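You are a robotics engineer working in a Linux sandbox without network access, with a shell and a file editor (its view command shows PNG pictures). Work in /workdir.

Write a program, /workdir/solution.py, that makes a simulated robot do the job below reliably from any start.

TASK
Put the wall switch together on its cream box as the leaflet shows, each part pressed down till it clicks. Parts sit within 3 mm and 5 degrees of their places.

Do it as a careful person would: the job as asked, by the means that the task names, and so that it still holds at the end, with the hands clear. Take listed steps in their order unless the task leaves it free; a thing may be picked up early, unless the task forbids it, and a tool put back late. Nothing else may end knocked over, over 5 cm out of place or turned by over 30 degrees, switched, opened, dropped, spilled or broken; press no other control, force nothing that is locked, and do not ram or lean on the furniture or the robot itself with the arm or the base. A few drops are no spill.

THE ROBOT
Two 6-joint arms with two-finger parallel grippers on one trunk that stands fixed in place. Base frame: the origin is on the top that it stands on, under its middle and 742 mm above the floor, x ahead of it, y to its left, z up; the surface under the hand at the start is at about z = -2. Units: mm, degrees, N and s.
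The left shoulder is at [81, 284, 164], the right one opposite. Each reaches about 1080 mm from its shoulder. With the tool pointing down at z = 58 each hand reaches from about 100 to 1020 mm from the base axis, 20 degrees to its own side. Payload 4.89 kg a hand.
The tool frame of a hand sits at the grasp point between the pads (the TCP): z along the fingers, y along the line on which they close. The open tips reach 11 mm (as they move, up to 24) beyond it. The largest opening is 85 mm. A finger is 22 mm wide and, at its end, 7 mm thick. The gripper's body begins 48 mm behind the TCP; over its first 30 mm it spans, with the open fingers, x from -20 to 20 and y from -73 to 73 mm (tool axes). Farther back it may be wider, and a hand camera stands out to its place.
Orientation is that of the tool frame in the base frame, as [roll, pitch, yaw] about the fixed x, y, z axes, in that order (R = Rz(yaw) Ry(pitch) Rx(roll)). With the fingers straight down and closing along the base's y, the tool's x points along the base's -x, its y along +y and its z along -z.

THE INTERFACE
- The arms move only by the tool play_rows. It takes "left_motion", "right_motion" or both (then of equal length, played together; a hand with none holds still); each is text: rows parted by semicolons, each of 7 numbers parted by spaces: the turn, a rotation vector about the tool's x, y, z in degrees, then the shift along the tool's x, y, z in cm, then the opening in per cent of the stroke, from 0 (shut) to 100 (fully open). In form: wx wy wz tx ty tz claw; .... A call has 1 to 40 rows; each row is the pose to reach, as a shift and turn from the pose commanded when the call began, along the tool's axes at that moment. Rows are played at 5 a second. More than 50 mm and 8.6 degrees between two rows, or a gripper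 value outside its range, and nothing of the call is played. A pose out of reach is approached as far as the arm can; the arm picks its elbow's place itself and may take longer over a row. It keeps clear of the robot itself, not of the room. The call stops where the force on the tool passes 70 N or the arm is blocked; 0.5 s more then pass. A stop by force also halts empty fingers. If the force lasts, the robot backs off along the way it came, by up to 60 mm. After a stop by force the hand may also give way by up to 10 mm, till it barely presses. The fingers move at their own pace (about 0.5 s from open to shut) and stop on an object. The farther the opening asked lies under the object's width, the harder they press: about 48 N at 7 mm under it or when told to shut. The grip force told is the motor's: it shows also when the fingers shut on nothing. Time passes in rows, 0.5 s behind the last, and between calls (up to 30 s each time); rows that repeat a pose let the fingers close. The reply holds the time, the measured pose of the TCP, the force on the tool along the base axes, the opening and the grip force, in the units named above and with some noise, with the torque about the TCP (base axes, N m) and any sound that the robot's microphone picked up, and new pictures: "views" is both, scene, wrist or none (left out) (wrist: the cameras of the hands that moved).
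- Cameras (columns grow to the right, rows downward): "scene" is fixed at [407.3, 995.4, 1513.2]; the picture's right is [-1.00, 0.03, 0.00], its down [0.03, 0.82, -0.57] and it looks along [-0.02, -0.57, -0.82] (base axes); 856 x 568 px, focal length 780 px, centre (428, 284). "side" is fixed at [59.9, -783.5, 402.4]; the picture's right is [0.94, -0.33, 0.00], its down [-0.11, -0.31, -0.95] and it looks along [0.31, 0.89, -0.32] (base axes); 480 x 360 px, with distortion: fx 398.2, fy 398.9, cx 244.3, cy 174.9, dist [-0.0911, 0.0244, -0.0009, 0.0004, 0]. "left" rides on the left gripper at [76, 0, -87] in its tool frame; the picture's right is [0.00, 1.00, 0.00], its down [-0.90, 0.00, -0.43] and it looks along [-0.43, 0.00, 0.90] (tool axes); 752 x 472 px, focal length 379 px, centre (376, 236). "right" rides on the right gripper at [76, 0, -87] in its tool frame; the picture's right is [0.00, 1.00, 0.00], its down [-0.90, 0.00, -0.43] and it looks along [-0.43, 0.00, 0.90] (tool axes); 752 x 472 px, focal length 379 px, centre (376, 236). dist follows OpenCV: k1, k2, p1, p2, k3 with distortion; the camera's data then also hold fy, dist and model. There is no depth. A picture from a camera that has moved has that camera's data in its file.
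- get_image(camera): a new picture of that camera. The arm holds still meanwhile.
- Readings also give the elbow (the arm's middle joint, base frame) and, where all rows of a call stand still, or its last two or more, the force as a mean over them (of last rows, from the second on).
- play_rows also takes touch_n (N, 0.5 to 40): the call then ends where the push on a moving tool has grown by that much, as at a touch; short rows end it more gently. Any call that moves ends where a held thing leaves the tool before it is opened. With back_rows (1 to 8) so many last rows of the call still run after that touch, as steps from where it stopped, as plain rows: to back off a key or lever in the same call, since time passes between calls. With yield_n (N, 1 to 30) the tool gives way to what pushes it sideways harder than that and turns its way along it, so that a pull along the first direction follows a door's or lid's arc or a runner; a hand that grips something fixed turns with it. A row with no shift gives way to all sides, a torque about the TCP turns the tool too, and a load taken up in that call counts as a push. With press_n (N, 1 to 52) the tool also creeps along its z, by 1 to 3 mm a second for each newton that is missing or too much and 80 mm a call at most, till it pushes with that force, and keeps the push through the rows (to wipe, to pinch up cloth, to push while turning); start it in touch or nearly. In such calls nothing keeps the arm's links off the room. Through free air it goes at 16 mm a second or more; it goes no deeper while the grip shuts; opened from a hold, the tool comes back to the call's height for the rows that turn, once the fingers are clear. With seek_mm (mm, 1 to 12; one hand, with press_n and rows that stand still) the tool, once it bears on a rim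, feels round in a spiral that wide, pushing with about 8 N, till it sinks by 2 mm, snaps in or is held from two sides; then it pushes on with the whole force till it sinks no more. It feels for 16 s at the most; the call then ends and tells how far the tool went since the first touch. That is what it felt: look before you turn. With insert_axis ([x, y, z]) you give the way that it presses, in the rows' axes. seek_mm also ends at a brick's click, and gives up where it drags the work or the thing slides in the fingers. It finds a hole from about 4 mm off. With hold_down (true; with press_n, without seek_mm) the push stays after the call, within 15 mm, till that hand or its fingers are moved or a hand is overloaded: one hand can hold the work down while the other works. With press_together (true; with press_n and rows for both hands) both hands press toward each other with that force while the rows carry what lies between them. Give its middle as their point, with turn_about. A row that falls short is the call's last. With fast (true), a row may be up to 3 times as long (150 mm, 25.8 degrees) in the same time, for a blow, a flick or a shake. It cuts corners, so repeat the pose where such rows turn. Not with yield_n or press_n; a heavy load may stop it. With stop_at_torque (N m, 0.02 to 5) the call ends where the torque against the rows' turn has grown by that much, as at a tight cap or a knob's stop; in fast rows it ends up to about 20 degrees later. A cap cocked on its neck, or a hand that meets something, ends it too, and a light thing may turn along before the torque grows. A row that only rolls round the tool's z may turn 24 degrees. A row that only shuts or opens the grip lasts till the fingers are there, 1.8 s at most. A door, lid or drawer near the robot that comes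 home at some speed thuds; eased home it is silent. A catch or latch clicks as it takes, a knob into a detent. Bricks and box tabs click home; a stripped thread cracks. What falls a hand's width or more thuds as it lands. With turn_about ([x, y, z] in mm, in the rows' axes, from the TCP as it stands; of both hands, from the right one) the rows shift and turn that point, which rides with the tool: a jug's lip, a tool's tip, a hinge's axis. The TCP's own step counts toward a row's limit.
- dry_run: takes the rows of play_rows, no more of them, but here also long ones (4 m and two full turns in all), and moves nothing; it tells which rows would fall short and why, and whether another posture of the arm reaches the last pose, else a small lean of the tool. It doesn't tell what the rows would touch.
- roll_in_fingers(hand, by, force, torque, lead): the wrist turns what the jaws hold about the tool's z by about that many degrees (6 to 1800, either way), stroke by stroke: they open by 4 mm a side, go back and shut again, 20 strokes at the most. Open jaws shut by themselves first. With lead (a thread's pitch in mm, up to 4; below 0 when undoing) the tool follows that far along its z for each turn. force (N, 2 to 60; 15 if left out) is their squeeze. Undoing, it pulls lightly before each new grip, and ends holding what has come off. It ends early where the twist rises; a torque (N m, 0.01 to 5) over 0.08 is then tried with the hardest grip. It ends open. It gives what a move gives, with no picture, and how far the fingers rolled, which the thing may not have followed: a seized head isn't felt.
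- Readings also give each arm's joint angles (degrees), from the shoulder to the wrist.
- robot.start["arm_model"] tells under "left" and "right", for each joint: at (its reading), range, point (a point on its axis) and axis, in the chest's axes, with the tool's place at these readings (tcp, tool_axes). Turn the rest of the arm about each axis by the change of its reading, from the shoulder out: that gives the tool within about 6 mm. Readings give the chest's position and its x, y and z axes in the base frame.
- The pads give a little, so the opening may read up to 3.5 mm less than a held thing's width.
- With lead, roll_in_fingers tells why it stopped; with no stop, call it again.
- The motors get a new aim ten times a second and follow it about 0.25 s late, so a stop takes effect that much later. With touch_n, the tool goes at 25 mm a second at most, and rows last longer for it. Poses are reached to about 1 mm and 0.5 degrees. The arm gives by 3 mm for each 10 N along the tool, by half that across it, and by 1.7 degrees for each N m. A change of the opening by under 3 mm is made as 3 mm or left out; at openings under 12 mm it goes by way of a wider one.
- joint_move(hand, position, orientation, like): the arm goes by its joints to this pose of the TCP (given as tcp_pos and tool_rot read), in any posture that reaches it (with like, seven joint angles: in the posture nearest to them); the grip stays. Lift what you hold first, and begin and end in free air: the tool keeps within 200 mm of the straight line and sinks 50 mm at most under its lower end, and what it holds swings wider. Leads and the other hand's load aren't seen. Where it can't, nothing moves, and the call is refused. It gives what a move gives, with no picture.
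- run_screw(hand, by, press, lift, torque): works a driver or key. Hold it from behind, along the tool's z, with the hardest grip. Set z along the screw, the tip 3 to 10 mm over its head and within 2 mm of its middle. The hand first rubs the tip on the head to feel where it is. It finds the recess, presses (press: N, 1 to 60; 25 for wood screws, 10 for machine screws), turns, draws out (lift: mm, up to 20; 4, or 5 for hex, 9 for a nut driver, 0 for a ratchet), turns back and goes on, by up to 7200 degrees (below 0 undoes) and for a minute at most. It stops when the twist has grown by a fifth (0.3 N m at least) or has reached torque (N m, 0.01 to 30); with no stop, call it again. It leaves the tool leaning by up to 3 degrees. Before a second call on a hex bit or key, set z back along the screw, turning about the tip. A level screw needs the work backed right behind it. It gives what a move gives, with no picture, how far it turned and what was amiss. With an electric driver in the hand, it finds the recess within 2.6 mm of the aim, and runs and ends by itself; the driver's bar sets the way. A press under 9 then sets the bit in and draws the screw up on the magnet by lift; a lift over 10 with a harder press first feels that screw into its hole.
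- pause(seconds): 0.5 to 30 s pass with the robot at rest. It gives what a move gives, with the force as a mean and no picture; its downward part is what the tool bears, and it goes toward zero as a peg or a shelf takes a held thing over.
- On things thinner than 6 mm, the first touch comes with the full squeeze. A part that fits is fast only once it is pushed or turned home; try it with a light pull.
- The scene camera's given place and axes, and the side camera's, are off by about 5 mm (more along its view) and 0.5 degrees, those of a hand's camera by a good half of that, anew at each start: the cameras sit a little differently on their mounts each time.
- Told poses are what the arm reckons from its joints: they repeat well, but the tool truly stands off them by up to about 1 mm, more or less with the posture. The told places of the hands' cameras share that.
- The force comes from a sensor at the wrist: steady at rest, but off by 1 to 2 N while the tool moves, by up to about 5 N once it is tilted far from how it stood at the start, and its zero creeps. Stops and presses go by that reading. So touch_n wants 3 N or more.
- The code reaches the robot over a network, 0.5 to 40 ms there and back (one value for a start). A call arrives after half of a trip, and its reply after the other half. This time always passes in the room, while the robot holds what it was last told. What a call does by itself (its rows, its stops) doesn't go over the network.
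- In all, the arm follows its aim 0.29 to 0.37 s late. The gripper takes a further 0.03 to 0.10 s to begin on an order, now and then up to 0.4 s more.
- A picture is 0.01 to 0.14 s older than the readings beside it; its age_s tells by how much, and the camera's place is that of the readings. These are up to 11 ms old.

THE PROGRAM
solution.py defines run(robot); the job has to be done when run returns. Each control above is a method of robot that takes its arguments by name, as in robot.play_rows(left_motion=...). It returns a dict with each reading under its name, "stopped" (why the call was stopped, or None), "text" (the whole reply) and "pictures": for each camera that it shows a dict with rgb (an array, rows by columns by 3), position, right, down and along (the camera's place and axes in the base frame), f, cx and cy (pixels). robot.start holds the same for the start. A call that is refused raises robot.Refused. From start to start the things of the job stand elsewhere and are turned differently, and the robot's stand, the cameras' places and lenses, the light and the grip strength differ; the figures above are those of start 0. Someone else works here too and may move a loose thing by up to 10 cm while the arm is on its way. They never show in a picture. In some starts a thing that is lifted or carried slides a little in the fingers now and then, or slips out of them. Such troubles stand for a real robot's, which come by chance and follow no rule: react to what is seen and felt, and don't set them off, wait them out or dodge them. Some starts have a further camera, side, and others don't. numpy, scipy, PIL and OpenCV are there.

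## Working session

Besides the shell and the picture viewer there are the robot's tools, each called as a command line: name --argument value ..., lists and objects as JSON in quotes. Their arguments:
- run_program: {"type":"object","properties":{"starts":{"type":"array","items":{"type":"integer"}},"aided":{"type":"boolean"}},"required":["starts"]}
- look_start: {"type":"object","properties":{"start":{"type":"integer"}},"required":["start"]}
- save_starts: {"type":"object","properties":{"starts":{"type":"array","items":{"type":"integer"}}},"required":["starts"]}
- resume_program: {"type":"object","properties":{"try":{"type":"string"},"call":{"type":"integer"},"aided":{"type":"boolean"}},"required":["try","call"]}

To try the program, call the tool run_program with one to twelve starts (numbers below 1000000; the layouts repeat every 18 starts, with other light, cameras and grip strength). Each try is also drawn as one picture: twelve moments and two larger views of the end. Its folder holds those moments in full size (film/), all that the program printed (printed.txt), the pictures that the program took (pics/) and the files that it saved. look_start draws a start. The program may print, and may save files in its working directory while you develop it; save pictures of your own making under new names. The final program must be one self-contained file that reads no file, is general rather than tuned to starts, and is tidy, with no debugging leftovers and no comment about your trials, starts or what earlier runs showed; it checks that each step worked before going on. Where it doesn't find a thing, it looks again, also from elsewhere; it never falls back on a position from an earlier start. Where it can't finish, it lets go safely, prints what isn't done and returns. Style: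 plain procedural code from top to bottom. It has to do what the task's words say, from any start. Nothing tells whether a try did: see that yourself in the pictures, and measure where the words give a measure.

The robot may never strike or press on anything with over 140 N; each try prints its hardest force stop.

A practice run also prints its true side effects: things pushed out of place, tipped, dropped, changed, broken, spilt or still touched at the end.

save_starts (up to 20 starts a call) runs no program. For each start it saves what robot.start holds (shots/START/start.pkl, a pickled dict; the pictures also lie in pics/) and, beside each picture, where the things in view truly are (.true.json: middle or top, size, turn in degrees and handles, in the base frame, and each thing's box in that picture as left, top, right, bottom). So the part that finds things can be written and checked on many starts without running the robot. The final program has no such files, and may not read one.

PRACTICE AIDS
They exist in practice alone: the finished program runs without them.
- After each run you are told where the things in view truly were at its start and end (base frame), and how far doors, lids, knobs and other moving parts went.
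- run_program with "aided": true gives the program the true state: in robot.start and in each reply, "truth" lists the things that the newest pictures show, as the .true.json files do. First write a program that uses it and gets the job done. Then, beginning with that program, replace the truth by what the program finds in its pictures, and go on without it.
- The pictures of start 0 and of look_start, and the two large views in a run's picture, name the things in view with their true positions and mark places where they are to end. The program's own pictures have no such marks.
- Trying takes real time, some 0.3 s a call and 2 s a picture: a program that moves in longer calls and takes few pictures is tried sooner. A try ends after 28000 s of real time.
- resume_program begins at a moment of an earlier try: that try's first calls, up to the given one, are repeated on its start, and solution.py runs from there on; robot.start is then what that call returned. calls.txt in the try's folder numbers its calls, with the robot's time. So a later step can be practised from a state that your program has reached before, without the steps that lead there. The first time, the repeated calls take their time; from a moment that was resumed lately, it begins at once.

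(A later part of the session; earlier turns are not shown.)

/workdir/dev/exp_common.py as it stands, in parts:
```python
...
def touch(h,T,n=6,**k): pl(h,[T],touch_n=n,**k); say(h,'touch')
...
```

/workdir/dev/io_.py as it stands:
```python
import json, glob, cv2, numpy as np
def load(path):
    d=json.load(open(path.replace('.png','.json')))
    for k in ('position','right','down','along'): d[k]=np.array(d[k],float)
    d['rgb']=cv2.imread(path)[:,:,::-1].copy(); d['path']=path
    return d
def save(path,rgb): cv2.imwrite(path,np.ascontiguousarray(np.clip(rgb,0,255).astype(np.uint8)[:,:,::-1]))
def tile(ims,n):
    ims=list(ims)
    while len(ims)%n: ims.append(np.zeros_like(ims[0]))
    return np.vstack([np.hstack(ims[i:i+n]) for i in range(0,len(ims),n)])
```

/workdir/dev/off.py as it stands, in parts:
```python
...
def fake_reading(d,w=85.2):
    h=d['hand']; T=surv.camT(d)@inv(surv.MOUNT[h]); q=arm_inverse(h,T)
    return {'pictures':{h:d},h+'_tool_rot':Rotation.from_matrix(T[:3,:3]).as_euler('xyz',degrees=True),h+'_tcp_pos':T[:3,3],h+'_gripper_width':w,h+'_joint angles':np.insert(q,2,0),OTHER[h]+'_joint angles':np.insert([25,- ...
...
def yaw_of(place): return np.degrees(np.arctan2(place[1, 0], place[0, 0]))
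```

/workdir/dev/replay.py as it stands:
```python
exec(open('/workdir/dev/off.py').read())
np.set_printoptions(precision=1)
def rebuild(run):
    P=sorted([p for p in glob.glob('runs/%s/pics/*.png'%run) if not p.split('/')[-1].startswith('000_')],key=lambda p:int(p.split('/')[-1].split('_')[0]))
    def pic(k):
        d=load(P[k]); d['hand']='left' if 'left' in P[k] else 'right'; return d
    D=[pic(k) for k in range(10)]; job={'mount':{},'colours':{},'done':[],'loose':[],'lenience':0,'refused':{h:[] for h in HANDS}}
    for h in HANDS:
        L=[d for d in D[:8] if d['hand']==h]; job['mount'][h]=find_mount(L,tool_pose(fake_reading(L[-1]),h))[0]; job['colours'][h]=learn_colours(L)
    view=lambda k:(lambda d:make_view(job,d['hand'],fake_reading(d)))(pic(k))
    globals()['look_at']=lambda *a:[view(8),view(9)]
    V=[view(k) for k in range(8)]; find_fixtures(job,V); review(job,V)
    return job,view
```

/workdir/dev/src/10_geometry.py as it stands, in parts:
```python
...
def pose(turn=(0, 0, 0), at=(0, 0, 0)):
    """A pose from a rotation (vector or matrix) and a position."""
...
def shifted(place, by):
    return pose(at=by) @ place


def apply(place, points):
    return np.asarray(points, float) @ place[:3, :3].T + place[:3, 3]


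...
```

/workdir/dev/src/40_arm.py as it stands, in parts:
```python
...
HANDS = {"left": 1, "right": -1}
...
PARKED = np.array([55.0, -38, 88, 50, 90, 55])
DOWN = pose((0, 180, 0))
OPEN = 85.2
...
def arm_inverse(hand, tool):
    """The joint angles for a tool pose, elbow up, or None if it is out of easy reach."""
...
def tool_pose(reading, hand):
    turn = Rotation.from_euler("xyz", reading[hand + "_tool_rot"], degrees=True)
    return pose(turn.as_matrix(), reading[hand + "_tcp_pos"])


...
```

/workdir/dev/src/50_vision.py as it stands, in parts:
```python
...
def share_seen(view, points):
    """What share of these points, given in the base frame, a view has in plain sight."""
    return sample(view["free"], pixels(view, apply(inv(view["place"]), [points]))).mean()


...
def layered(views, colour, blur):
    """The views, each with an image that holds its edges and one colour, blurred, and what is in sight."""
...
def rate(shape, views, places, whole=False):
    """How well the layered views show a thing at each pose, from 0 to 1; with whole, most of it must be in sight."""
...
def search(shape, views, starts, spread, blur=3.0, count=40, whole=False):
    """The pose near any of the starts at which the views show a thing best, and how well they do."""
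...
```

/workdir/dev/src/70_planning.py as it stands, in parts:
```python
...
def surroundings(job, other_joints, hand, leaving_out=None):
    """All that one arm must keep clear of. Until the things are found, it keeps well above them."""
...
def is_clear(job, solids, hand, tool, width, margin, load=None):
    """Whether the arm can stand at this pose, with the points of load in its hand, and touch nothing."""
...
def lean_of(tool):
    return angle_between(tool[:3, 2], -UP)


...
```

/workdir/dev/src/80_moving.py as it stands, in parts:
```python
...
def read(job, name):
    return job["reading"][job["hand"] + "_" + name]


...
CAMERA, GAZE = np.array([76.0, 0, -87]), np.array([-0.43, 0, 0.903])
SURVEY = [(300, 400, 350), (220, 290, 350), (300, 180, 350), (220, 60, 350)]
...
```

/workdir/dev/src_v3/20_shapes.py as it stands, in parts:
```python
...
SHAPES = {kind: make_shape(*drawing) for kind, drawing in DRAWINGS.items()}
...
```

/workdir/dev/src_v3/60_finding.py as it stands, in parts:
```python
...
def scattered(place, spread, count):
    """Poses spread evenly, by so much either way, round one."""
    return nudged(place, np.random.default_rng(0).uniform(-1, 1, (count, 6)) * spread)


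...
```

View /workdir/runs/021_start54/film.png

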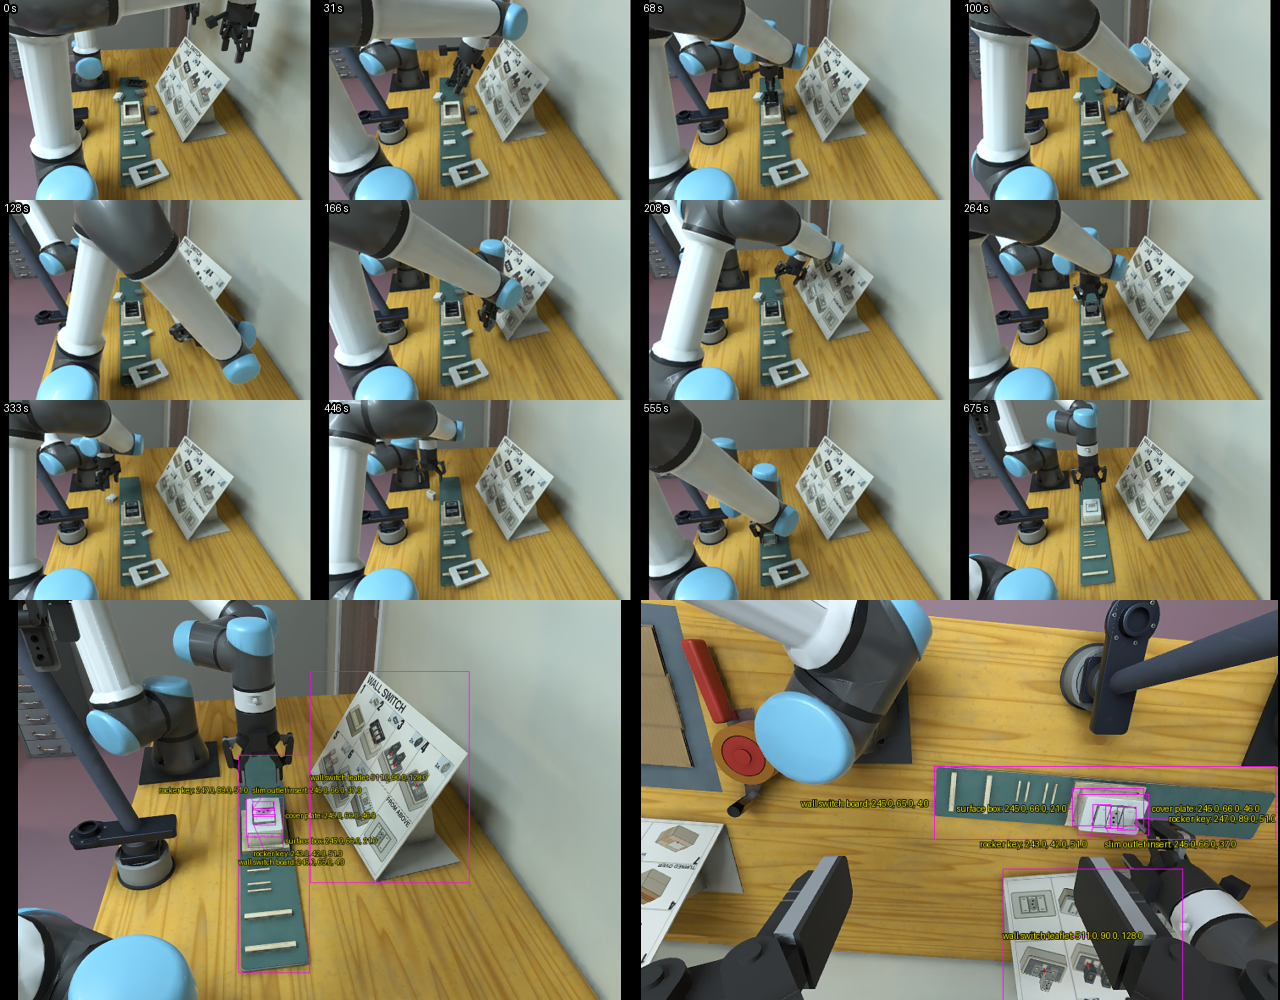

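```bash
cd /workdir && cat > dev/t_54.py <<'E'
exec(open('/workdir/dev/replay.py').read())
job,view=rebuild('021_start54')
P=sorted([p for p in glob.glob('runs/021_start54/pics/*.png') if not p.split('/')[-1].startswith('000_')],key=lambda p:int(p.split('/')[-1].split('_')[0]))
L=job['leaflet']; print(L[:3,3],yaw_of(L))
for k in range(8,len(P)):
    v=view(k); sh=share_seen(v,apply(L,SHAPES['leaflet']['edges'][:,0]))
    d=load(P[k]); d['hand']='left' if 'left' in P[k] else 'right'; T=tool_pose(fake_reading(d),d['hand'])
    s=''
    if sh>0.08:
        p,sc=search(SHAPES['leaflet'],[v],scattered(L,(0,0,5,25,25,0),1500),(0,0,.3,2,2,0),3,10)
        s='%.2f %s %.1f old %.2f'%(sc,p[:3,3]-L[:3,3],yaw_of(p)-yaw_of(L),rate(SHAPES['leaflet'],layered([v],'white',2),np.array([L]))[0])
    print(k,P[k].split('/')[-1],T[:3,3],'lean %.0f'%lean_of(T),'%.2f'%sh,s)
E
OMP_NUM_THREADS=1 python3 dev/t_54.py; python3 - <<'E'
from PIL import Image
import glob
F=sorted(glob.glob('/workdir/runs/021_start54/film/*.png')); print(Image.open(F[0]).size)
E
```

```text
[402.2  75.6   0.7] -86.47816927440759
8 043_right.png [296.3 320.7  88. ] lean 0 0.13 0.31 [2.  0.3 0. ] -0.1 old 0.30
9 051_right.png [245.3  65.3 111.6] lean 0 0.21 0.15 [ 8.7  4.2 -0. ] 3.5 old 0.16
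10 053_right.png [244.   64.4  75.8] lean 1 0.16 0.10 [ -5.7 -10.1  -0. ] 3.2 old 0.07
11 072_right.png [335.1  80.8  85.4] lean 0 0.20 0.45 [-0.5 27.5  0. ] -0.3 old 0.44
12 075_right.png [350.8  50.5  80.5] lean 25 0.23 0.37 [ 0.8 -1.1  0. ] -0.1 old 0.41
13 079_right.png [322.9  79.8  77.1] lean 31 0.38 0.54 [-5.  -4.9  0. ] -0.3 old 0.53
14 111_right.png [ 386.2 -105.2  118.9] lean 1 0.29 0.55 [12.6  4.8  0. ] 2.2 old 0.15
15 114_right.png [402.8 -74.1 111.9] lean 25 0.22 0.37 [13.3  5.3  0. ] 2.1 old 0.08
16 118_right.png [367.2 -98.2  91.1] lean 0 0.20 0.46 [13.5  4.8  0. ] 2.1 old 0.11
17 121_right.png [402.  -95.6  84.6] lean 25 0.17 0.28 [12.3 14.6  0. ] 2.1 old 0.06
18 125_right.png [ 368.9 -100.4   96.4] lean 0 0.21 0.38 [13.7  8.5  0. ] 0.0 old 0.07
19 132_right.png [247.6  88.2 118.6] lean 0 0.17 0.37 [13.9 -0.3  0. ] 2.0 old 0.13
20 134_right.png [246.8  89.3  96.3] lean 2 0.17 0.43 [ 9.6 22.9  0. ] 2.1 old 0.07
21 156_right.png [302.7 225.9  93.2] lean 0 0.20 0.37 [12.9  4.9  0. ] 2.0 old 0.12
22 159_right.png [333.6 209.   86.8] lean 25 0.11 0.19 [13.8  4.8 -0. ] 2.3 old 0.03
23 163_right.png [301.  237.6  82.6] lean 40 0.43 0.19 [19.3 10.7  0. ] 5.3 old 0.10
24 179_right.png [285.2 274.2  98.4] lean 0 0.16 0.29 [12.7  5.2  0. ] 2.1 old 0.04
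25 182_right.png [315.2 257.2  92.4] lean 25 0.08 
26 185_right.png [283.2 269.6 102.9] lean 1 0.18 0.18 [12.1 19.9  0. ] 3.5 old -0.02
27 192_right.png [242.3  40.9 119. ] lean 1 0.18 0.42 [11.9  4.4  0. ] 2.6 old 0.13
28 194_right.png [243.8  40.4 103.7] lean 1 0.17 0.44 [ 14.1 -21.7   0. ] 2.1 old 0.09
29 222_right.png [194.8 211.3  94.4] lean 0 0.08 
30 225_right.png [229.2 203.6  88.1] lean 25 0.00 
31 228_right.png [185.9 203.9  81.8] lean 9 0.09 0.13 [-0.   4.6  0. ] -3.6 old 0.14
32 244_right.png [162.7 212.7  86.3] lean 0 0.03 
33 247_right.png [196.5 213.5  78.9] lean 25 0.00 
34 250_right.png [159.6 213.6  78.4] lean 2 0.01 
35 265_right.png [163.3 213.4  86.6] lean 0 0.03 
36 268_right.png [198.8 215.2  80.5] lean 25 0.00 
37 272_right.png [162.6 211.4  74.4] lean 2 0.00 
38 287_right.png [237.3 227.4  95.4] lean 0 0.12 0.29 [9.  4.6 0. ] 2.0 old 0.04
39 290_right.png [272.3 228.4  88. ] lean 25 0.03 
40 293_right.png [227.1 235.3  86.2] lean 30 0.44 0.53 [12.8  5.4  0. ] 2.3 old 0.38
41 308_right.png [200.9 261.3  76.3] lean 42 0.00 
42 311_right.png [167.9 238.1  93.6] lean 12 0.03 
43 315_right.png [164.6 225.4  99.5] lean 0 0.07 
44 321_right.png [244.8  64.7 121.5] lean 0 0.17 0.44 [10.4 19.5  0. ] 2.2 old 0.11
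45 323_right.png [245.7  64.6 106.7] lean 0 0.17 0.45 [12.8 -6.9  0. ] 2.1 old 0.10
46 339_right.png [289.9 -61.2  90.6] lean 0 0.13 0.31 [10.5  6.9 -0. ] 1.9 old 0.09
47 342_right.png [308.  -91.1  84.2] lean 25 0.08 0.25 [ 16.3 -18.1   0. ] 2.0 old 0.04
48 346_right.png [288.5 -66.2  83. ] lean 2 0.09 0.41 [ 9.  26.6  0. ] 2.1 old 0.06
49 352_right.png [247.6  89.7 123.7] lean 0 0.17 0.39 [13.2  3.   0. ] 2.0 old 0.13
50 354_right.png [247.1  89.5  91.3] lean 1 0.16 0.40 [11.   8.2  0. ] 2.1 old 0.08
51 371_right.png [ 215.1 -100.8   89.3] lean 1 0.00 
52 374_right.png [ 210.  -102.4   89.7] lean 0 0.08 0.21 [ 4.6 26.3 -0. ] 2.0 old 0.04
53 377_right.png [ 214.3 -104.6   88.5] lean 2 0.00 
54 384_right.png [242.4  42.4 129.1] lean 0 0.18 0.40 [13.6  5.1  0. ] 2.0 old 0.15
55 386_right.png [243.9  41.2  96.6] lean 2 0.17 0.43 [11.7  0.7  0. ] 2.1 old 0.10
56 400_left.png [ 260.3 -248.4   90.9] lean 0 0.00 
57 403_left.png [ 240.5 -277.8   84.4] lean 25 0.12 0.37 [10.8  3.2 -0. ] 1.0 old 0.19
58 406_left.png [ 262.2 -252.6   78.1] lean 6 0.00 
59 415_left.png [ 274.9 -163.1   90.3] lean 0 0.09 0.23 [ 4.2 13.2  0. ] 4.1 old 0.04
60 418_left.png [ 305.3 -144.1   83.5] lean 25 0.00 
61 421_left.png [ 269.8 -192.5   90.2] lean 0 0.07 
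62 425_left.png [ 303.9 -199.6   83.1] lean 25 0.00 
63 428_left.png [ 273.  -194.9   77.9] lean 7 0.00 
64 434_left.png [245.2  65.3 114.4] lean 0 0.16 0.47 [10.7 15.2  0. ] 1.8 old 0.09
65 436_left.png [245.7  66.3  85.5] lean 0 0.15 0.33 [10.7  9.8 -0. ] 1.7 old 0.06
(640, 400)
```

```bash
cd /workdir; head -n 115 runs/021_start54/calls.txt | awk '{printf "%s:%s:%s  ", $1,$2,substr($4,1,4)} END{print ""}'; grep -n "PLAN\|lay_down\|pick_up" runs/022_start54/log.txt | sed -n 1,60p | cut -c1-190
```

```text
1:0.9:play  2:1.7:play  3:1.8:dry_  4:4.4:play  5:4.4:dry_  6:7.1:play  7:7.1:dry_  8:9.6:play  9:9.6:dry_  10:11.2:play  11:11.2:get_  12:11.3:dry_  13:13.3:play  14:13.3:get_  15:14.2:dry_  16:17.3:play  17:17.3:dry_  18:20.1:play  19:20.2:get_  20:20.2:dry_  21:22.2:play  22:22.3:get_  23:30.5:dry_  24:33.0:play  25:33.0:get_  26:33.1:dry_  27:34.9:play  28:35.0:get_  29:47.9:dry_  30:50.0:play  31:50.0:get_  32:50.1:dry_  33:51.7:play  34:51.8:get_  35:55.7:dry_  36:58.3:play  37:58.3:get_  38:61.8:play  39:63.4:play  40:65.3:play  41:65.5:dry_  42:68.4:play  43:68.4:get_  44:72.2:play  45:72.2:get_  46:74.8:play  47:77.6:play  48:78.7:play  49:79.7:play  50:80.7:play  51:81.8:play  52:82.8:play  53:83.8:play  54:84.9:play  55:85.9:play  56:87.5:play  57:89.2:play  58:90.2:dry_  59:91.6:play  60:91.7:get_  61:91.8:dry_  62:93.4:play  63:93.4:get_  64:99.8:dry_  65:102.0:play  66:102.1:get_  67:105.9:play  68:107.6:play  69:109.4:play  70:109.5:dry_  71:114.4:play  72:115.5:play  73:116.5:play  74:117.5:play  75:118.6:play  76:119.6:play  77:120.7:play  78:121.7:play  79:122.7:play  80:123.8:play  81:124.8:play  82:125.8:play  83:126.9:play  84:127.9:play  85:129.0:play  86:130.0:play  87:131.0:play  88:132.1:play  89:133.7:play  90:135.4:play  91:135.6:dry_  92:139.4:play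  93:139.4:get_  94:139.6:dry_  95:141.2:play  96:141.2:get_  97:147.3:dry_  98:149.3:play  99:149.3:get_  100:149.4:dry_  101:151.3:play  102:151.3:get_  103:157.2:dry_  104:158.9:play  105:158.9:get_  106:162.7:play  107:164.3:play  108:166.2:play  109:166.9:dry_  110:169.3:play  111:169.3:get_  112:172.7:play  113:172.8:get_  114:175.7:play  115:178.8:play  
35:PLAN frame [294.  320.4   9.9] y159.0 t0.3 ('right', 25.4, 37, 0, 22, '[ 0.   0.  22.4]', 'final') (0.1s)
42:PLAN frame [296.4 320.4  11.3] y159.2 t0.6 ('right', 25.4, 37, 1, 22, '[ 0.   0.  22.4]', 'final') (0.0s)
43:      52.8 pick_up/travel r [295.7, 320.3, 88.1] [180.0, 0.2, -110.6] [0.0, -0.2, -0.2] 37.2 0.1  
45:search ['pick_up'] frame 0.71 [295.9 320.6  11.8] y159.2 t0.4 err [-0.1 -0.4  0.8] tilt 0 (0.1s)
46:      56.2 pick_up/feel_to r [296.7, 320.2, 33.4] [-179.6, 0.3, -110.6] [0.2, 0.1, 0.2] 37.2 0.0  
47:      57.9 pick_up/set_width r [296.7, 320.1, 33.5] [-179.6, 0.7, -110.6] [-0.2, -0.4, 0.5] 25.2 46.2  
48:      60.3 pick_up r [295.8, 320.8, 89.3] [-179.5, 0.4, -111.1] [0.3, 0.1, -0.7] 25.2 56.7  
82:PLAN mechanism [336.1  80.4   5.4] y6.4 t91.1 ('right', 45.0, 57, 31, 20, '[-19.4   0.   12.6]', '[ 330. -135.   11.] y120.0 t0.0') (0.9s)
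90:PLAN mechanism [339.2  80.9   5.9] y82.7 t90.1 ('right', 45.0, 57, 30, 17, '[-17.4   0.   16.1]', '[ 330. -135.   11.] y120.0 t0.0') (0.5s)
91:      98.2 pick_up/travel r [323.3, 79.3, 77.6] [179.2, 30.1, -179.5] [0.9, 0.1, -0.4] 57.1 0.1  
93:search ['pick_up'] mechanism 0.47 [339.7  80.8   5.9] y-32.4 t92.7 err [ 0.7 -0.2 -0.1] tilt 90 (0.1s)
94:     102.0 pick_up/feel_to r [323.0, 80.3, 23.4] [179.2, 30.1, -179.4] [0.8, 0.0, 1.0] 57.1 0.1  
95:     103.6 pick_up/set_width r [322.9, 80.3, 23.5] [179.1, 30.1, -179.5] [0.8, 0.0, 0.7] 45.1 57.5  
96:     105.5 pick_up r [323.7, 79.6, 78.0] [179.1, 30.0, -179.4] [0.2, 0.0, 0.0] 44.9 57.3  
97:     110.4 lay_down/travel r [337.4, -150.0, 81.5] [179.6, -60.2, 120.3] [-2.8, -0.1, -2.7] 44.9 57.0  
98:     113.2 lay_down/feel_to r [339.1, -150.1, 33.9] [-179.7, -59.9, 119.8] [-3.1, 0.1, -2.4] 44.9 56.5  
99:     114.7 lay_down/feel_to r [339.0, -150.0, 30.4] [-179.8, -60.0, 119.8] [-3.0, -0.1, -2.0] 44.9 56.7  ose now lies on the row's line, as far along as the tool got
100:     115.7 lay_down/press r [339.0, -150.1, 30.3] [-179.9, -60.2, 120.0] [-3.2, -0.1, 1.8] 44.9 56.8  
101:     116.8 lay_down/press r [339.0, -150.0, 30.4] [-179.8, -60.0, 119.8] [-2.9, 0.3, -1.4] 44.9 56.6  
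103:     120.0 lay_down/let_go r [338.7, -150.1, 85.5] [-179.8, -59.9, 119.8] [-3.1, -0.5, -3.3] 56.9 0.1  
104:PLAN mechanism [ 330.3 -134.9   14.3] y120.0 t0.1 ('right', 45.0, 57, 0, 25, '[ 0.   0.  29.7]', 'final') (0.1s)
111:PLAN mechanism [ 331.  -135.    11.4] y120.0 t0.9 ('right', 45.0, 57, 1, 25, '[ 0.   0.  29.7]', 'final') (0.1s)
112:     134.7 pick_up/travel r [330.3, -135.1, 96.1] [179.2, 0.5, 120.1] [0.3, 0.8, 0.0] 56.9 0.1  
114:search ['pick_up'] mechanism 0.60 [ 330.6 -134.7   12.7] y121.7 t2.9 err [-0.4  0.3  1.7] tilt 0 (0.1s)
115:     138.7 pick_up/feel_to r [330.4, -134.9, 41.3] [179.2, 0.5, 120.2] [-0.1, 0.3, 0.5] 56.9 0.1  
116:     140.4 pick_up/set_width r [330.4, -134.9, 41.4] [179.2, 0.5, 120.2] [-0.1, 0.0, -0.1] 44.9 57.3  
117:     142.2 pick_up r [330.3, -134.9, 96.0] [179.6, 0.5, 119.8] [-0.3, 0.3, -0.3] 44.9 56.9  
153:PLAN mechanism [302.7 222.   13.8] y123.6 t89.0 ('right', 45.0, 57, 39, 22, '[-13.1   0.   22.2]', '[240. 300.  19.] y120.0 t0.0') (0.7s)
160:PLAN mechanism [302.3 222.   14.4] y126.8 t89.7 ('right', 45.0, 57, 40, 22, '[-13.1   0.   22.2]', '[240. 300.  19.] y120.0 t0.0') (0.7s)
161:     190.3 pick_up/travel r [300.9, 243.8, 81.9] [179.5, -39.5, -85.9] [1.2, 1.7, -0.3] 57.1 0.1  
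163:search ['pick_up'] mechanism 0.51 [302.9 222.6  15.3] y11.0 t89.5 err [0.9 0.6 1.3] tilt 90 (0.1s)
164:     194.4 pick_up/feel_to r [301.6, 244.1, 27.8] [179.5, -39.5, -85.9] [1.5, 1.1, 0.5] 57.1 0.0  
165:     196.0 pick_up/set_width r [301.6, 244.3, 28.0] [-179.9, -39.7, -86.3] [1.9, 0.9, 0.5] 45.1 57.1  
166:     197.9 pick_up r [301.3, 244.2, 82.1] [179.4, -39.9, -86.3] [1.4, 1.3, -0.5] 45.1 57.2  
167:     202.2 lay_down/travel r [246.7, 288.0, 97.0] [-179.9, 50.3, -59.9] [-2.6, 0.0, -2.1] 44.9 57.6  
168:     205.0 lay_down/feel_to r [246.7, 288.8, 47.6] [-179.9, 50.3, -59.9] [-2.5, 0.1, -2.3] 44.9 57.4  
169:     206.9 lay_down/feel_to r [246.1, 288.8, 42.8] [-179.9, 49.8, -59.8] [-2.5, -0.3, -1.2] 44.9 56.5  ose now lies on the row's line, as far along as the tool got
170:     208.0 lay_down/press r [246.2, 288.7, 42.8] [-179.9, 49.9, -59.8] [-2.9, -0.3, 1.0] 44.9 57.0  
171:     209.0 lay_down/press r [246.2, 288.7, 42.8] [-179.9, 49.8, -59.9] [-2.5, 0.0, -1.1] 44.9 57.4  
173:     212.3 lay_down/let_go r [246.1, 288.9, 97.5] [-179.9, 49.8, -59.9] [-2.6, -0.1, -2.7] 56.9 0.1  
174:PLAN mechanism [239.7 300.   20.5] y120.0 t0.2 ('right', 45.0, 57, 0, 25, '[ 0.   0.  29.7]', 'final') (0.1s)
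181:PLAN mechanism [238.  303.6  19.8] y-60.3 t1.1 ('right', 45.0, 57, 1, 25, '[ 0.   0.  29.7]', 'final') (0.1s)
182:     224.6 pick_up/travel r [237.6, 303.2, 104.8] [-179.1, 0.3, -60.3] [0.4, 0.1, -0.1] 56.9 0.1  
184:search ['pick_up'] mechanism 0.63 [237.5 302.6  21.1] y-59.5 t0.9 err [-0.5 -0.4  2.1] tilt 0 (0.1s)
185:     228.8 pick_up/feel_to r [237.9, 303.7, 49.4] [-179.1, 0.3, -60.3] [0.2, -0.2, 0.2] 56.9 0.0  
186:     230.4 pick_up/set_width r [237.8, 303.4, 49.6] [-178.9, 0.6, -60.3] [-0.1, 0.6, -0.1] 44.9 57.0  
187:     232.2 pick_up r [236.6, 302.8, 104.3] [-179.2, 0.3, -60.3] [0.0, 0.2, -0.7] 44.9 57.0  
232:PLAN outlet [196.4 208.9  13.9] y-2.2 t105.0 ('right', 45.0, 57, 9, 11, '[-14.6   0.    3.3]', '[165. 210.   6.] y140.0 t90.0') (2.0s)
246:PLAN outlet [127.5 257.2   7. ] y85.7 t89.2 ('right', 45.0, 57, 1, 10, '[-12.7   0.    5.8]', '[165. 210.   6.] y140.0 t90.0') (2.5s)
252:PLAN outlet [127.  256.8   7.4] y-145.5 t89.3 ('right', 45.0, 57, 2, 12, '[-12.7   0.    9.8]', '[240. 255.  14.] y140.0 t90.0') (3.1s)
253:     327.0 pick_up/travel r [121.7, 265.1, 75.0] [177.9, 0.8, -39.9] [0.5, 0.0, -0.1] 57.1 0.0  
255:search ['pick_up'] outlet 0.67 [127.  256.8   7.2] y111.2 t88.8 err [0.  0.8 1.2] tilt 90 (0.1s)
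256:     331.3 pick_up/feel_to r [120.0, 263.0, 20.5] [177.4, 0.5, -40.0] [0.1, 0.2, 0.1] 57.1 0.1  
257:     332.9 pick_up/set_width r [120.1, 263.0, 20.7] [177.4, 0.6, -40.0] [-0.2, 0.6, 0.3] 45.6 57.3  
258:     335.1 pick_up r [120.4, 264.8, 74.7] [177.8, 0.8, -40.0] [0.2, -0.2, -0.6] 45.6 57.2  
259:     336.7 lay_down/travel r [233.1, 261.7, 82.2] [179.8, -0.1, -39.9] [-0.5, 0.2, 0.1] 45.6 56.8  
260:     339.6 lay_down/feel_to r [232.8, 261.7, 33.9] [-179.8, 0.2, -40.4] [-0.1, -0.2, -0.1] 45.6 56.6  
261:     341.3 lay_down/feel_to r [232.7, 261.3, 29.6] [-179.8, -0.1, -40.0] [-0.1, 0.6, 0.8] 45.6 57.5  ose now lies on the row's line, as far along as the tool got
262:     342.4 lay_down/press r [232.7, 261.3, 29.6] [-179.8, -0.1, -40.0] [-0.3, -0.1, 2.9] 45.6 57.4  
264:     345.6 lay_down/let_go r [232.5, 260.8, 83.5] [-179.8, -0.1, -40.0] [0.1, 0.1, -0.3] 58.0 0.1  
```

View /workdir/runs/021_start54/film/03_100s.png

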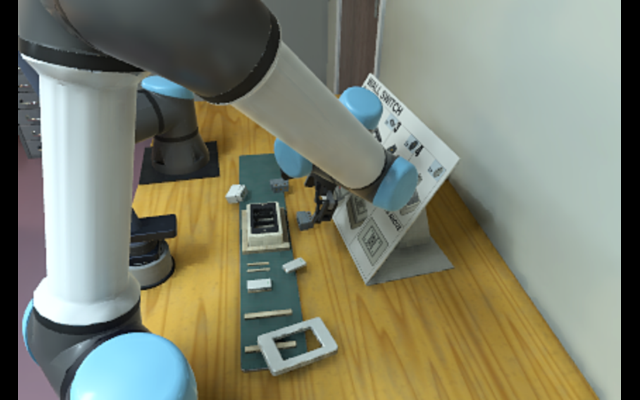

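View /workdir/runs/021_start54/film/04_128s.png

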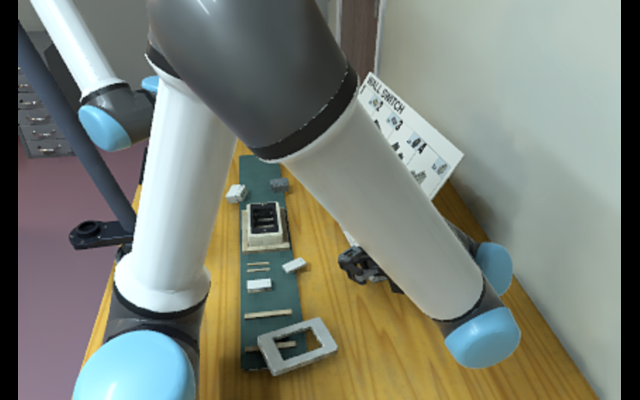

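```bash
cd /workdir && sed -n 1,34p runs/022_start54/log.txt | cut -c1-170; for r in runs/02[12]_start* runs/019_start4[1-3] runs/020_start29; do echo $r $(head -n 24 $r/calls.txt | grep -c get_image); done; cat > /tmp/t.py <<'E'
exec(open('/workdir/dev/off.py').read())
job={'box':None,'refused':{h:[] for h in HANDS}}
level = pose((0, 25, 0)) @ DOWN
for hand in HANDS:
    S=surroundings(job,PARKED,hand)
    for eye in np.array(SURVEY)*(1,HANDS[hand],1):
        tool = shifted(level, eye - apply(level, CAMERA))
        print(hand,eye,tool[:3,3],arm_inverse(hand,tool),is_clear(job,S,hand,tool,OPEN,5))
E
python3 /tmp/t.py
```

```text
       0.9  l [584.4, 356.2, 330.1] [180.0, 0.0, -180.0] [-0.2, 0.3, -0.1] 85.2 0.1  
       1.7  r [544.9, -133.3, 358.6] [-180.0, 0.0, -180.0] [0.1, 0.0, 0.2] 85.2 0.0  
       4.4 travel l [269.8, 330.1, 339.4] [180.0, 0.0, -180.0] [0.4, -0.6, -0.1] 85.2 0.1  
       7.0 travel r [270.4, -330.4, 340.1] [-180.0, 0.0, -180.0] [0.3, 0.1, -0.2] 85.2 0.0  
       9.5 travel r [29.6, -229.5, 508.7] [-180.0, 0.0, -180.0] [0.8, -0.1, -0.1] 85.2 0.0  
      11.2 survey/travel l [252.2, 289.8, 239.6] [179.9, -24.9, 179.8] [0.3, 0.3, -0.3] 85.2 0.1  
    PIC 0
      13.3 survey/travel l [252.8, 60.2, 239.5] [-180.0, -24.8, -179.7] [-0.2, 0.1, -1.4] 85.2 0.2  
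    PIC 1
search ['survey'] other 0.80 [ 0.  -4.5  2.4] y-0.1 t0.6 (0.4s)
      17.0 survey/travel l [31.8, 230.3, 509.2] [-179.9, -0.4, 179.8] [0.0, -1.0, 0.4] 85.2 0.1  
      19.9 survey/travel r [251.9, -289.9, 238.9] [-179.9, -25.2, 180.0] [-0.6, -0.1, -0.7] 85.2 0.1  
    PIC 2
      22.0 survey/travel r [251.7, -60.0, 239.5] [180.0, -24.7, 180.0] [-1.3, -0.2, -0.6] 85.2 0.1  
    PIC 3
search ['survey'] other 0.79 [ 0.5  0.8 -0.6] y0.2 t0.1 (0.4s)
search ['find_part'] board 0.53 [242.3  64.6   3.3] y-94.4 t0.0 (2.5s)
search ['find_part'] board 0.52 [244.2  64.5   3.4] y-93.9 t0.0 (0.9s)
search ['find_part'] box 0.64 [242.2  64.6  38.7] y-94.5 t0.0 err [-2.8 -0.4 17.7] tilt 0 (0.2s)
search ['find_part'] leaflet 0.47 [399.9  75.7   0.9] y-86.9 t60.0 (1.6s)
search ['find_part'] leaflet 0.47 [399.9  75.7   0.9] y-86.8 t60.0 (0.7s)
      31.0 look_at/travel r [251.6, 73.9, 117.6] [180.0, -11.8, -135.0] [0.0, 0.1, 0.0] 85.2 0.1  
    PIC 4
      33.0 look_at/travel r [263.7, 101.3, 108.0] [-156.4, -24.6, -169.9] [0.4, 0.7, -0.5] 85.2 0.1  
    PIC 5
search ['find_part'] box 0.79 [244.9  65.   38.8] y-94.3 t0.0 err [-0.1 -0.  17.8] tilt 0 (0.2s)
search ['find_part'] board 0.61 [245.2  65.1   3. ] y-94.3 t0.0 (0.1s)
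search ['review'] cover 0.70 [ 261.  -251.2   10.7] y-166.0 t5.5 err [ 1.  -0.2 -0.3] tilt 6 (1.2s)
search ['review'] frame 0.76 [294.  320.4   9.9] y159.0 t0.3 err [-2.  -0.6 -1.1] tilt 0 (1.0s)
search ['review'] outlet 0.64 [194.5 208.3  14.1] y-3.9 t105.4 err [-2.5  0.3  1.1] tilt 106 (1.0s)
search ['review'] mechanism 0.70 [336.1  80.4   5.4] y6.4 t91.1 err [-2.9 -0.6 -0.6] tilt 90 (1.0s)
search ['review'] mechanism 0.57 [300.2 221.7  14. ] y73.0 t89.4 err [-1.8 -0.3 -0. ] tilt 90 (1.0s)
search ['review'] rocker 0.77 [288.5 -65.4  15.4] y-68.2 t178.1 err [ 0.5 -0.4  6.4] tilt 0 (1.0s)
search ['review'] rocker 0.62 [ 214.5 -103.6   15.3] y-94.0 t176.4 err [ 0.5 -0.6  6.3] tilt 0 (0.9s)
runs/021_start53 4
runs/021_start54 4
runs/021_start55 4
runs/021_start56 4
runs/021_start57 4
runs/021_start58 4
runs/021_start59 4
runs/021_start60 4
runs/021_start61 4
runs/021_start62 4
runs/021_start63 4
runs/021_start68 4
runs/022_start54 4
runs/022_start63 4
runs/019_start41 4
runs/019_start42 4
runs/019_start43 4
runs/020_start29 4
left [300 400 350] [332.11 400.   239.03] [-17.88 -17.36 117.74  76.45  97.46 -16.3 ] False
left [220 290 350] [252.11 290.   239.03] [ -0.78 -26.17 122.72  71.55  90.33  -0.71] True
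left [300 180 350] [332.11 180.   239.03] [ 15.12  -6.68 109.44  78.53  83.67  13.76] False
left [220  60 350] [252.11  60.   239.03] [ 33.98  -3.86 107.66  82.66  76.34  31.41] True
right [ 300 -400  350] [ 332.11 -400.    239.03] [-17.88 -17.36 117.74  76.45  97.46 -16.3 ] False
right [ 220 -290  350] [ 252.11 -290.    239.03] [ -0.78 -26.17 122.72  71.55  90.33  -0.71] True
right [ 300 -180  350] [ 332.11 -180.    239.03] [ 15.12  -6.68 109.44  78.53  83.67  13.76] False
right [220 -60 350] [252.11 -60.   239.03] [ 33.98  -3.86 107.66  82.66  76.34  31.41] True
```

```bash
cd /workdir
cat dev/t_box.py dev/t_ph.py dev/t_loc.py dev/t_plan.py dev/t_moved.py; ls dev
```

```text
exec(open('/workdir/dev/off.py').read())
np.set_printoptions(precision=1)
C=pickle.load(open('dev/cases.pkl','rb')); ims=[]; OUT=[]
sel=sys.argv[1].split(',')
for run,kind,k,L in C:
    if kind not in sel or (len(sys.argv)>3 and not L): continue
    S=snaps(run); J=[restore(S[n]) for n in (k,k+1)]; job=J[-1][0]; V=[v for _,v in J]
    job['loose']=[p for p in job['loose'] if beside_box(job,p['place'][:3,3])>25 or p['kind']!=kind]
    t=time.process_time(); own=singled_out(job,V); p,sc=on_box(job,kind,own,[])
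    q=inv(job['box'])@p
    print(run[9:],kind,k,'%.2f'%sc,q[:3,3],round(angle_between(p[:3,2],UP)),[('err %.0f'%norm(p[:3,3]-l[:3]),round(l[3])) for l in L],'%.0fs'%(time.process_time()-t),flush=True)
    if len(sys.argv)>3:
        part={'kind':kind,'place':p,'setbacks':0}; job['loose'].append(part); job['refused']={h:[] for h in HANDS}; seat=pose(at=STEPS[len(job['done'])][1]); OUT.append((run,k,{**job,'reading':{a:b for a,b in job['reading'].items() if a!='pictures'}},seat))
    ims+=[overlay(v,SHAPES[kind],p,240,half=80 if kind not in('frame','cover') else None,text='%s %d %.2f'%(run[9:],k,sc)) for v in own]
save('dev/m%s.png'%sys.argv[2],tile(ims,min(6,len(ims))))
if OUT: pickle.dump(OUT,open('dev/onbox%s.pkl'%sys.argv[2],'wb'))
exec(open('/workdir/dev/off.py').read())
np.set_printoptions(precision=0)
# phantom scores: all true loose parts known & masked, look for the current kind in each close look
import random; random.seed(int(sys.argv[2])); R=[]
for d in sorted(glob.glob('runs/'+sys.argv[1])):
    if not os.path.isdir(d) or d.endswith('29'): continue
    run=d.split('/')[-1]; S=snaps(run); k=0; P=[]
    while k<len(S)-1:
        a,b=S[k],S[k+1]
        if a['where'][-1:]==['look_at'] and b['where']==a['where'] and a['job']['loose'] and len(a['job']['done'])<7: P.append(k); k+=1
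        k+=1
    for k in random.sample(P,6):
        J=[restore(S[n]) for n in (k,k+1)]; job=dict(S[k+2]['job']); V=[v for _,v in J]; kind=STEPS[len(job['done'])][0]
        p,sc=locate(job,kind,singled_out(job,V))
        part=min([q for q in job['loose'] if q['kind']==kind],key=lambda q:norm(q['place'][:3,3]-apply(here(J[0][0]),CAMERA+185*GAZE)),default=None)
        p2,s2=locate(job,kind,singled_out(job,V,part),part['place']) if part else (p,0)
        R.append((kind,sc,s2))
        if sc>0.44 or s2<0.58 or (part and apart(p2,part['place'])[0]>1): print(run[9:],k,kind,'phantom %.2f'%sc,apply(inv(job['box']),p[:3,3]),round(angle_between(p[:3,2],UP)),'true %.2f'%s2,part and round(apart(p2,part['place'])[0],1),flush=True)
for kind in RESTS:
    a=np.array([r[1:] for r in R if r[0]==kind])
    if len(a): print(kind,len(a),'phantom med %.2f max %.2f true min %.2f med %.2f'%(np.median(a[:,0]),a[:,0].max(),a[:,1].min(),np.median(a[:,1])))
exec(open('/workdir/dev/off.py').read())
np.set_printoptions(precision=1)
# t_loc.py RUN:kind:n,n ...   locate offline
ims=[]
for a in sys.argv[1:]:
    run,kind,ns=a.split(':'); S=snaps(run); J=[restore(S[int(n)]) for n in ns.split(',')]; job=J[-1][0]; V=[v for _,v in J]
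    P=[p for p in job['loose'] if p['kind']==kind]; part=min(P,key=lambda p:norm(p['place'][:3,3]-here(job)[:3,3])) if P and kind not in missing(job) else None
    t=time.process_time(); own=singled_out(job,V,part); p,sc=locate(job,kind,own,part and part['place'])
    L=[o for j,_ in J for o in j['reading'].get('truth',[]) if o['name']==NAME[kind]]
    print(a,'%.2f'%sc,p[:3,3],round(angle_between(p[:3,2],UP)),{(*o['centre'],o['tilt']) for o in L},'%.1fs'%(time.process_time()-t))
    ims+=[overlay(v,SHAPES[kind],p,260,half=80 if kind not in('frame','cover') else None,text='%s %.2f'%(a[4:],sc)) for v in own]
save('dev/m1.png',tile(ims,min(6,len(ims))))
exec(open('/workdir/dev/off.py').read())
S=pickle.load(open('dev/scenes.pkl','rb'))
ST=[("frame",(0,0,-5)),("mechanism",(24,0,-5)),("mechanism",(-24,0,-5)),("outlet",(0,0,-1.5)),("rocker",(24,0,12)),("rocker",(-24,0,12)),("cover",(0,0,7))]
for s in map(int,sys.argv[1:]):
    sc=S[s]
    job=dict(reading={h+'_joint angles':np.insert(PARKED,2,0) for h in HANDS},hand='right',refused={h:[] for h in HANDS},box=sc['box'],board=sc['board'],leaflet=sc['leaflet'],bench=sc['board'][2,3]-8,done=[],loose=[dict(kind=k,place=p) for k,p in sc['parts']])
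    msg=f'{s}:'
    for kind,at in ST:
        seat=pose(at=at); t0=time.process_time()
        for part in [p for p in job['loose'] if p['kind']==kind]:
            for it in range(4):
                h=plan(job,part,part['place'],seat)
                if h is None: msg+=f' {kind[:3]} NONE!!'; break
                T=part['place']@h['tool']
                msg+=f" {kind[:3]} {h['hand'][0]} w{h['width']:.0f}+{h['opening']-h['width']:.0f} l{lean_of(T):.0f} f{h['flaw']:.0f}"
                job['hand']=h['hand']
                if 'via' not in h: break
                msg+=f">l{lean_of(h['via']@h['tool']):.0f} d{apart(h['via'],part['place'])[0]:.0f}"; part['place']=h['via']
            if h is not None: break
        job['loose']=[p for p in job['loose'] if p is not part]; job['done'].append((kind,seat))
        msg+=f' ({time.process_time()-t0:.1f}s) |'
    print(msg,flush=True)
exec(open('/workdir/dev/off.py').read())
np.set_printoptions(precision=0)
S=pickle.load(open('dev/scenes.pkl','rb')); R=np.random.default_rng(int(sys.argv[1])); n=bad=0; tt=[]
for s in range(18):
    sc=S[s]
    job=dict(reading={h+'_joint angles':np.insert(PARKED,2,0) for h in HANDS},hand='right',refused={h:[] for h in HANDS},box=sc['box'],board=sc['board'],leaflet=sc['leaflet'],bench=sc['board'][2,3]-8,done=[],loose=[dict(kind=k,place=p,setbacks=0) for k,p in sc['parts']])
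    for kind,at in STEPS:
        seat=pose(at=at); part=next(p for p in job['loose'] if p['kind']==kind); p0=part['place']
        for rep in range(2):
            for k in range(50):
                a=R.uniform(0,7); up=np.argmax(abs(p0[2,:3])); ax=p0[:3,up]*np.sign(p0[2,up]); v=np.cross(ax,UP)
                p=nudged(p0,np.array([[*(v/(norm(v)+1e-9)*angle_between(ax,UP)),*(R.uniform(40,100)*np.array([np.cos(a),np.sin(a)])),0]]))[0]
                p=nudged(p,np.array([[0,0,R.uniform(-25,25),0,0,0]]))[0]
                C=apply(p,SHAPES[kind]['corners']); on=(abs(apply(inv(job['board']),C)[:,:2])<(345,55)).all(1)
                p[2,3]+=job['bench']+8*on.any()-C[:,2].min()+.01
                so=surroundings(job,PARKED,'left',part)
                if not touches(so,apply(shifted(p,3*UP),SHAPES[kind]['skin']),2.5): break
            else: continue
            part['place']=p; t=time.process_time(); h=plan(job,part,p,seat); n+=1; tt.append(time.process_time()-t)
            if h is None: bad+=1; print(s,kind,p[:3,3],'yaw',round(yaw_of(p)),'up',up,'leaflet',apply(inv(job['leaflet']@pose((-60,0,0))),p[:3,3]),'box',apply(inv(job['box']),p[:3,3]),'%.0fs'%tt[-1],flush=True)
        part['place']=p0; job['loose']=[p for p in job['loose'] if p is not part]; job['done'].append((kind,seat))
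print(n,bad,np.percentile(tt,(50,90,99)))
build.sh
bumps.py
cal1.py
cal2.py
cal3.py
cap.py
cases.pkl
colstat.py
core.py
crop.py
debug.py
dimfit.py
dryF.pkl
exp_c.py
exp_common.py
exp_d.py
exp_phys.py
exp_phys2.py
exp_phys3.py
exp_seek.py
exp_survey.py
handchk.py
inject.py
io_.py
judge.py
lg.sh
lib0.py
m1.png
m2.png
off.py
old_40_arm.py
onbox1.pkl
onbox2.pkl
replay.py
scenes.pkl
sheet.py
show.py
show_survey.py
src
src_v1
src_v2
src_v3
sub.py
surv.py
survcal.pkl
t_54.py
t_63.py
t_box.py
t_boxplan.py
t_cases.py
t_dark.py
t_dbg.py
t_dbg2.py
t_dry.py
t_dry2.py
t_dry3.py
t_dry4.py
t_dry5.py
t_dry6.py
t_find.py
t_hold.py
t_hold2.py
t_leaf.py
t_loc.py
t_moved.py
t_ph.py
t_plan.py
```

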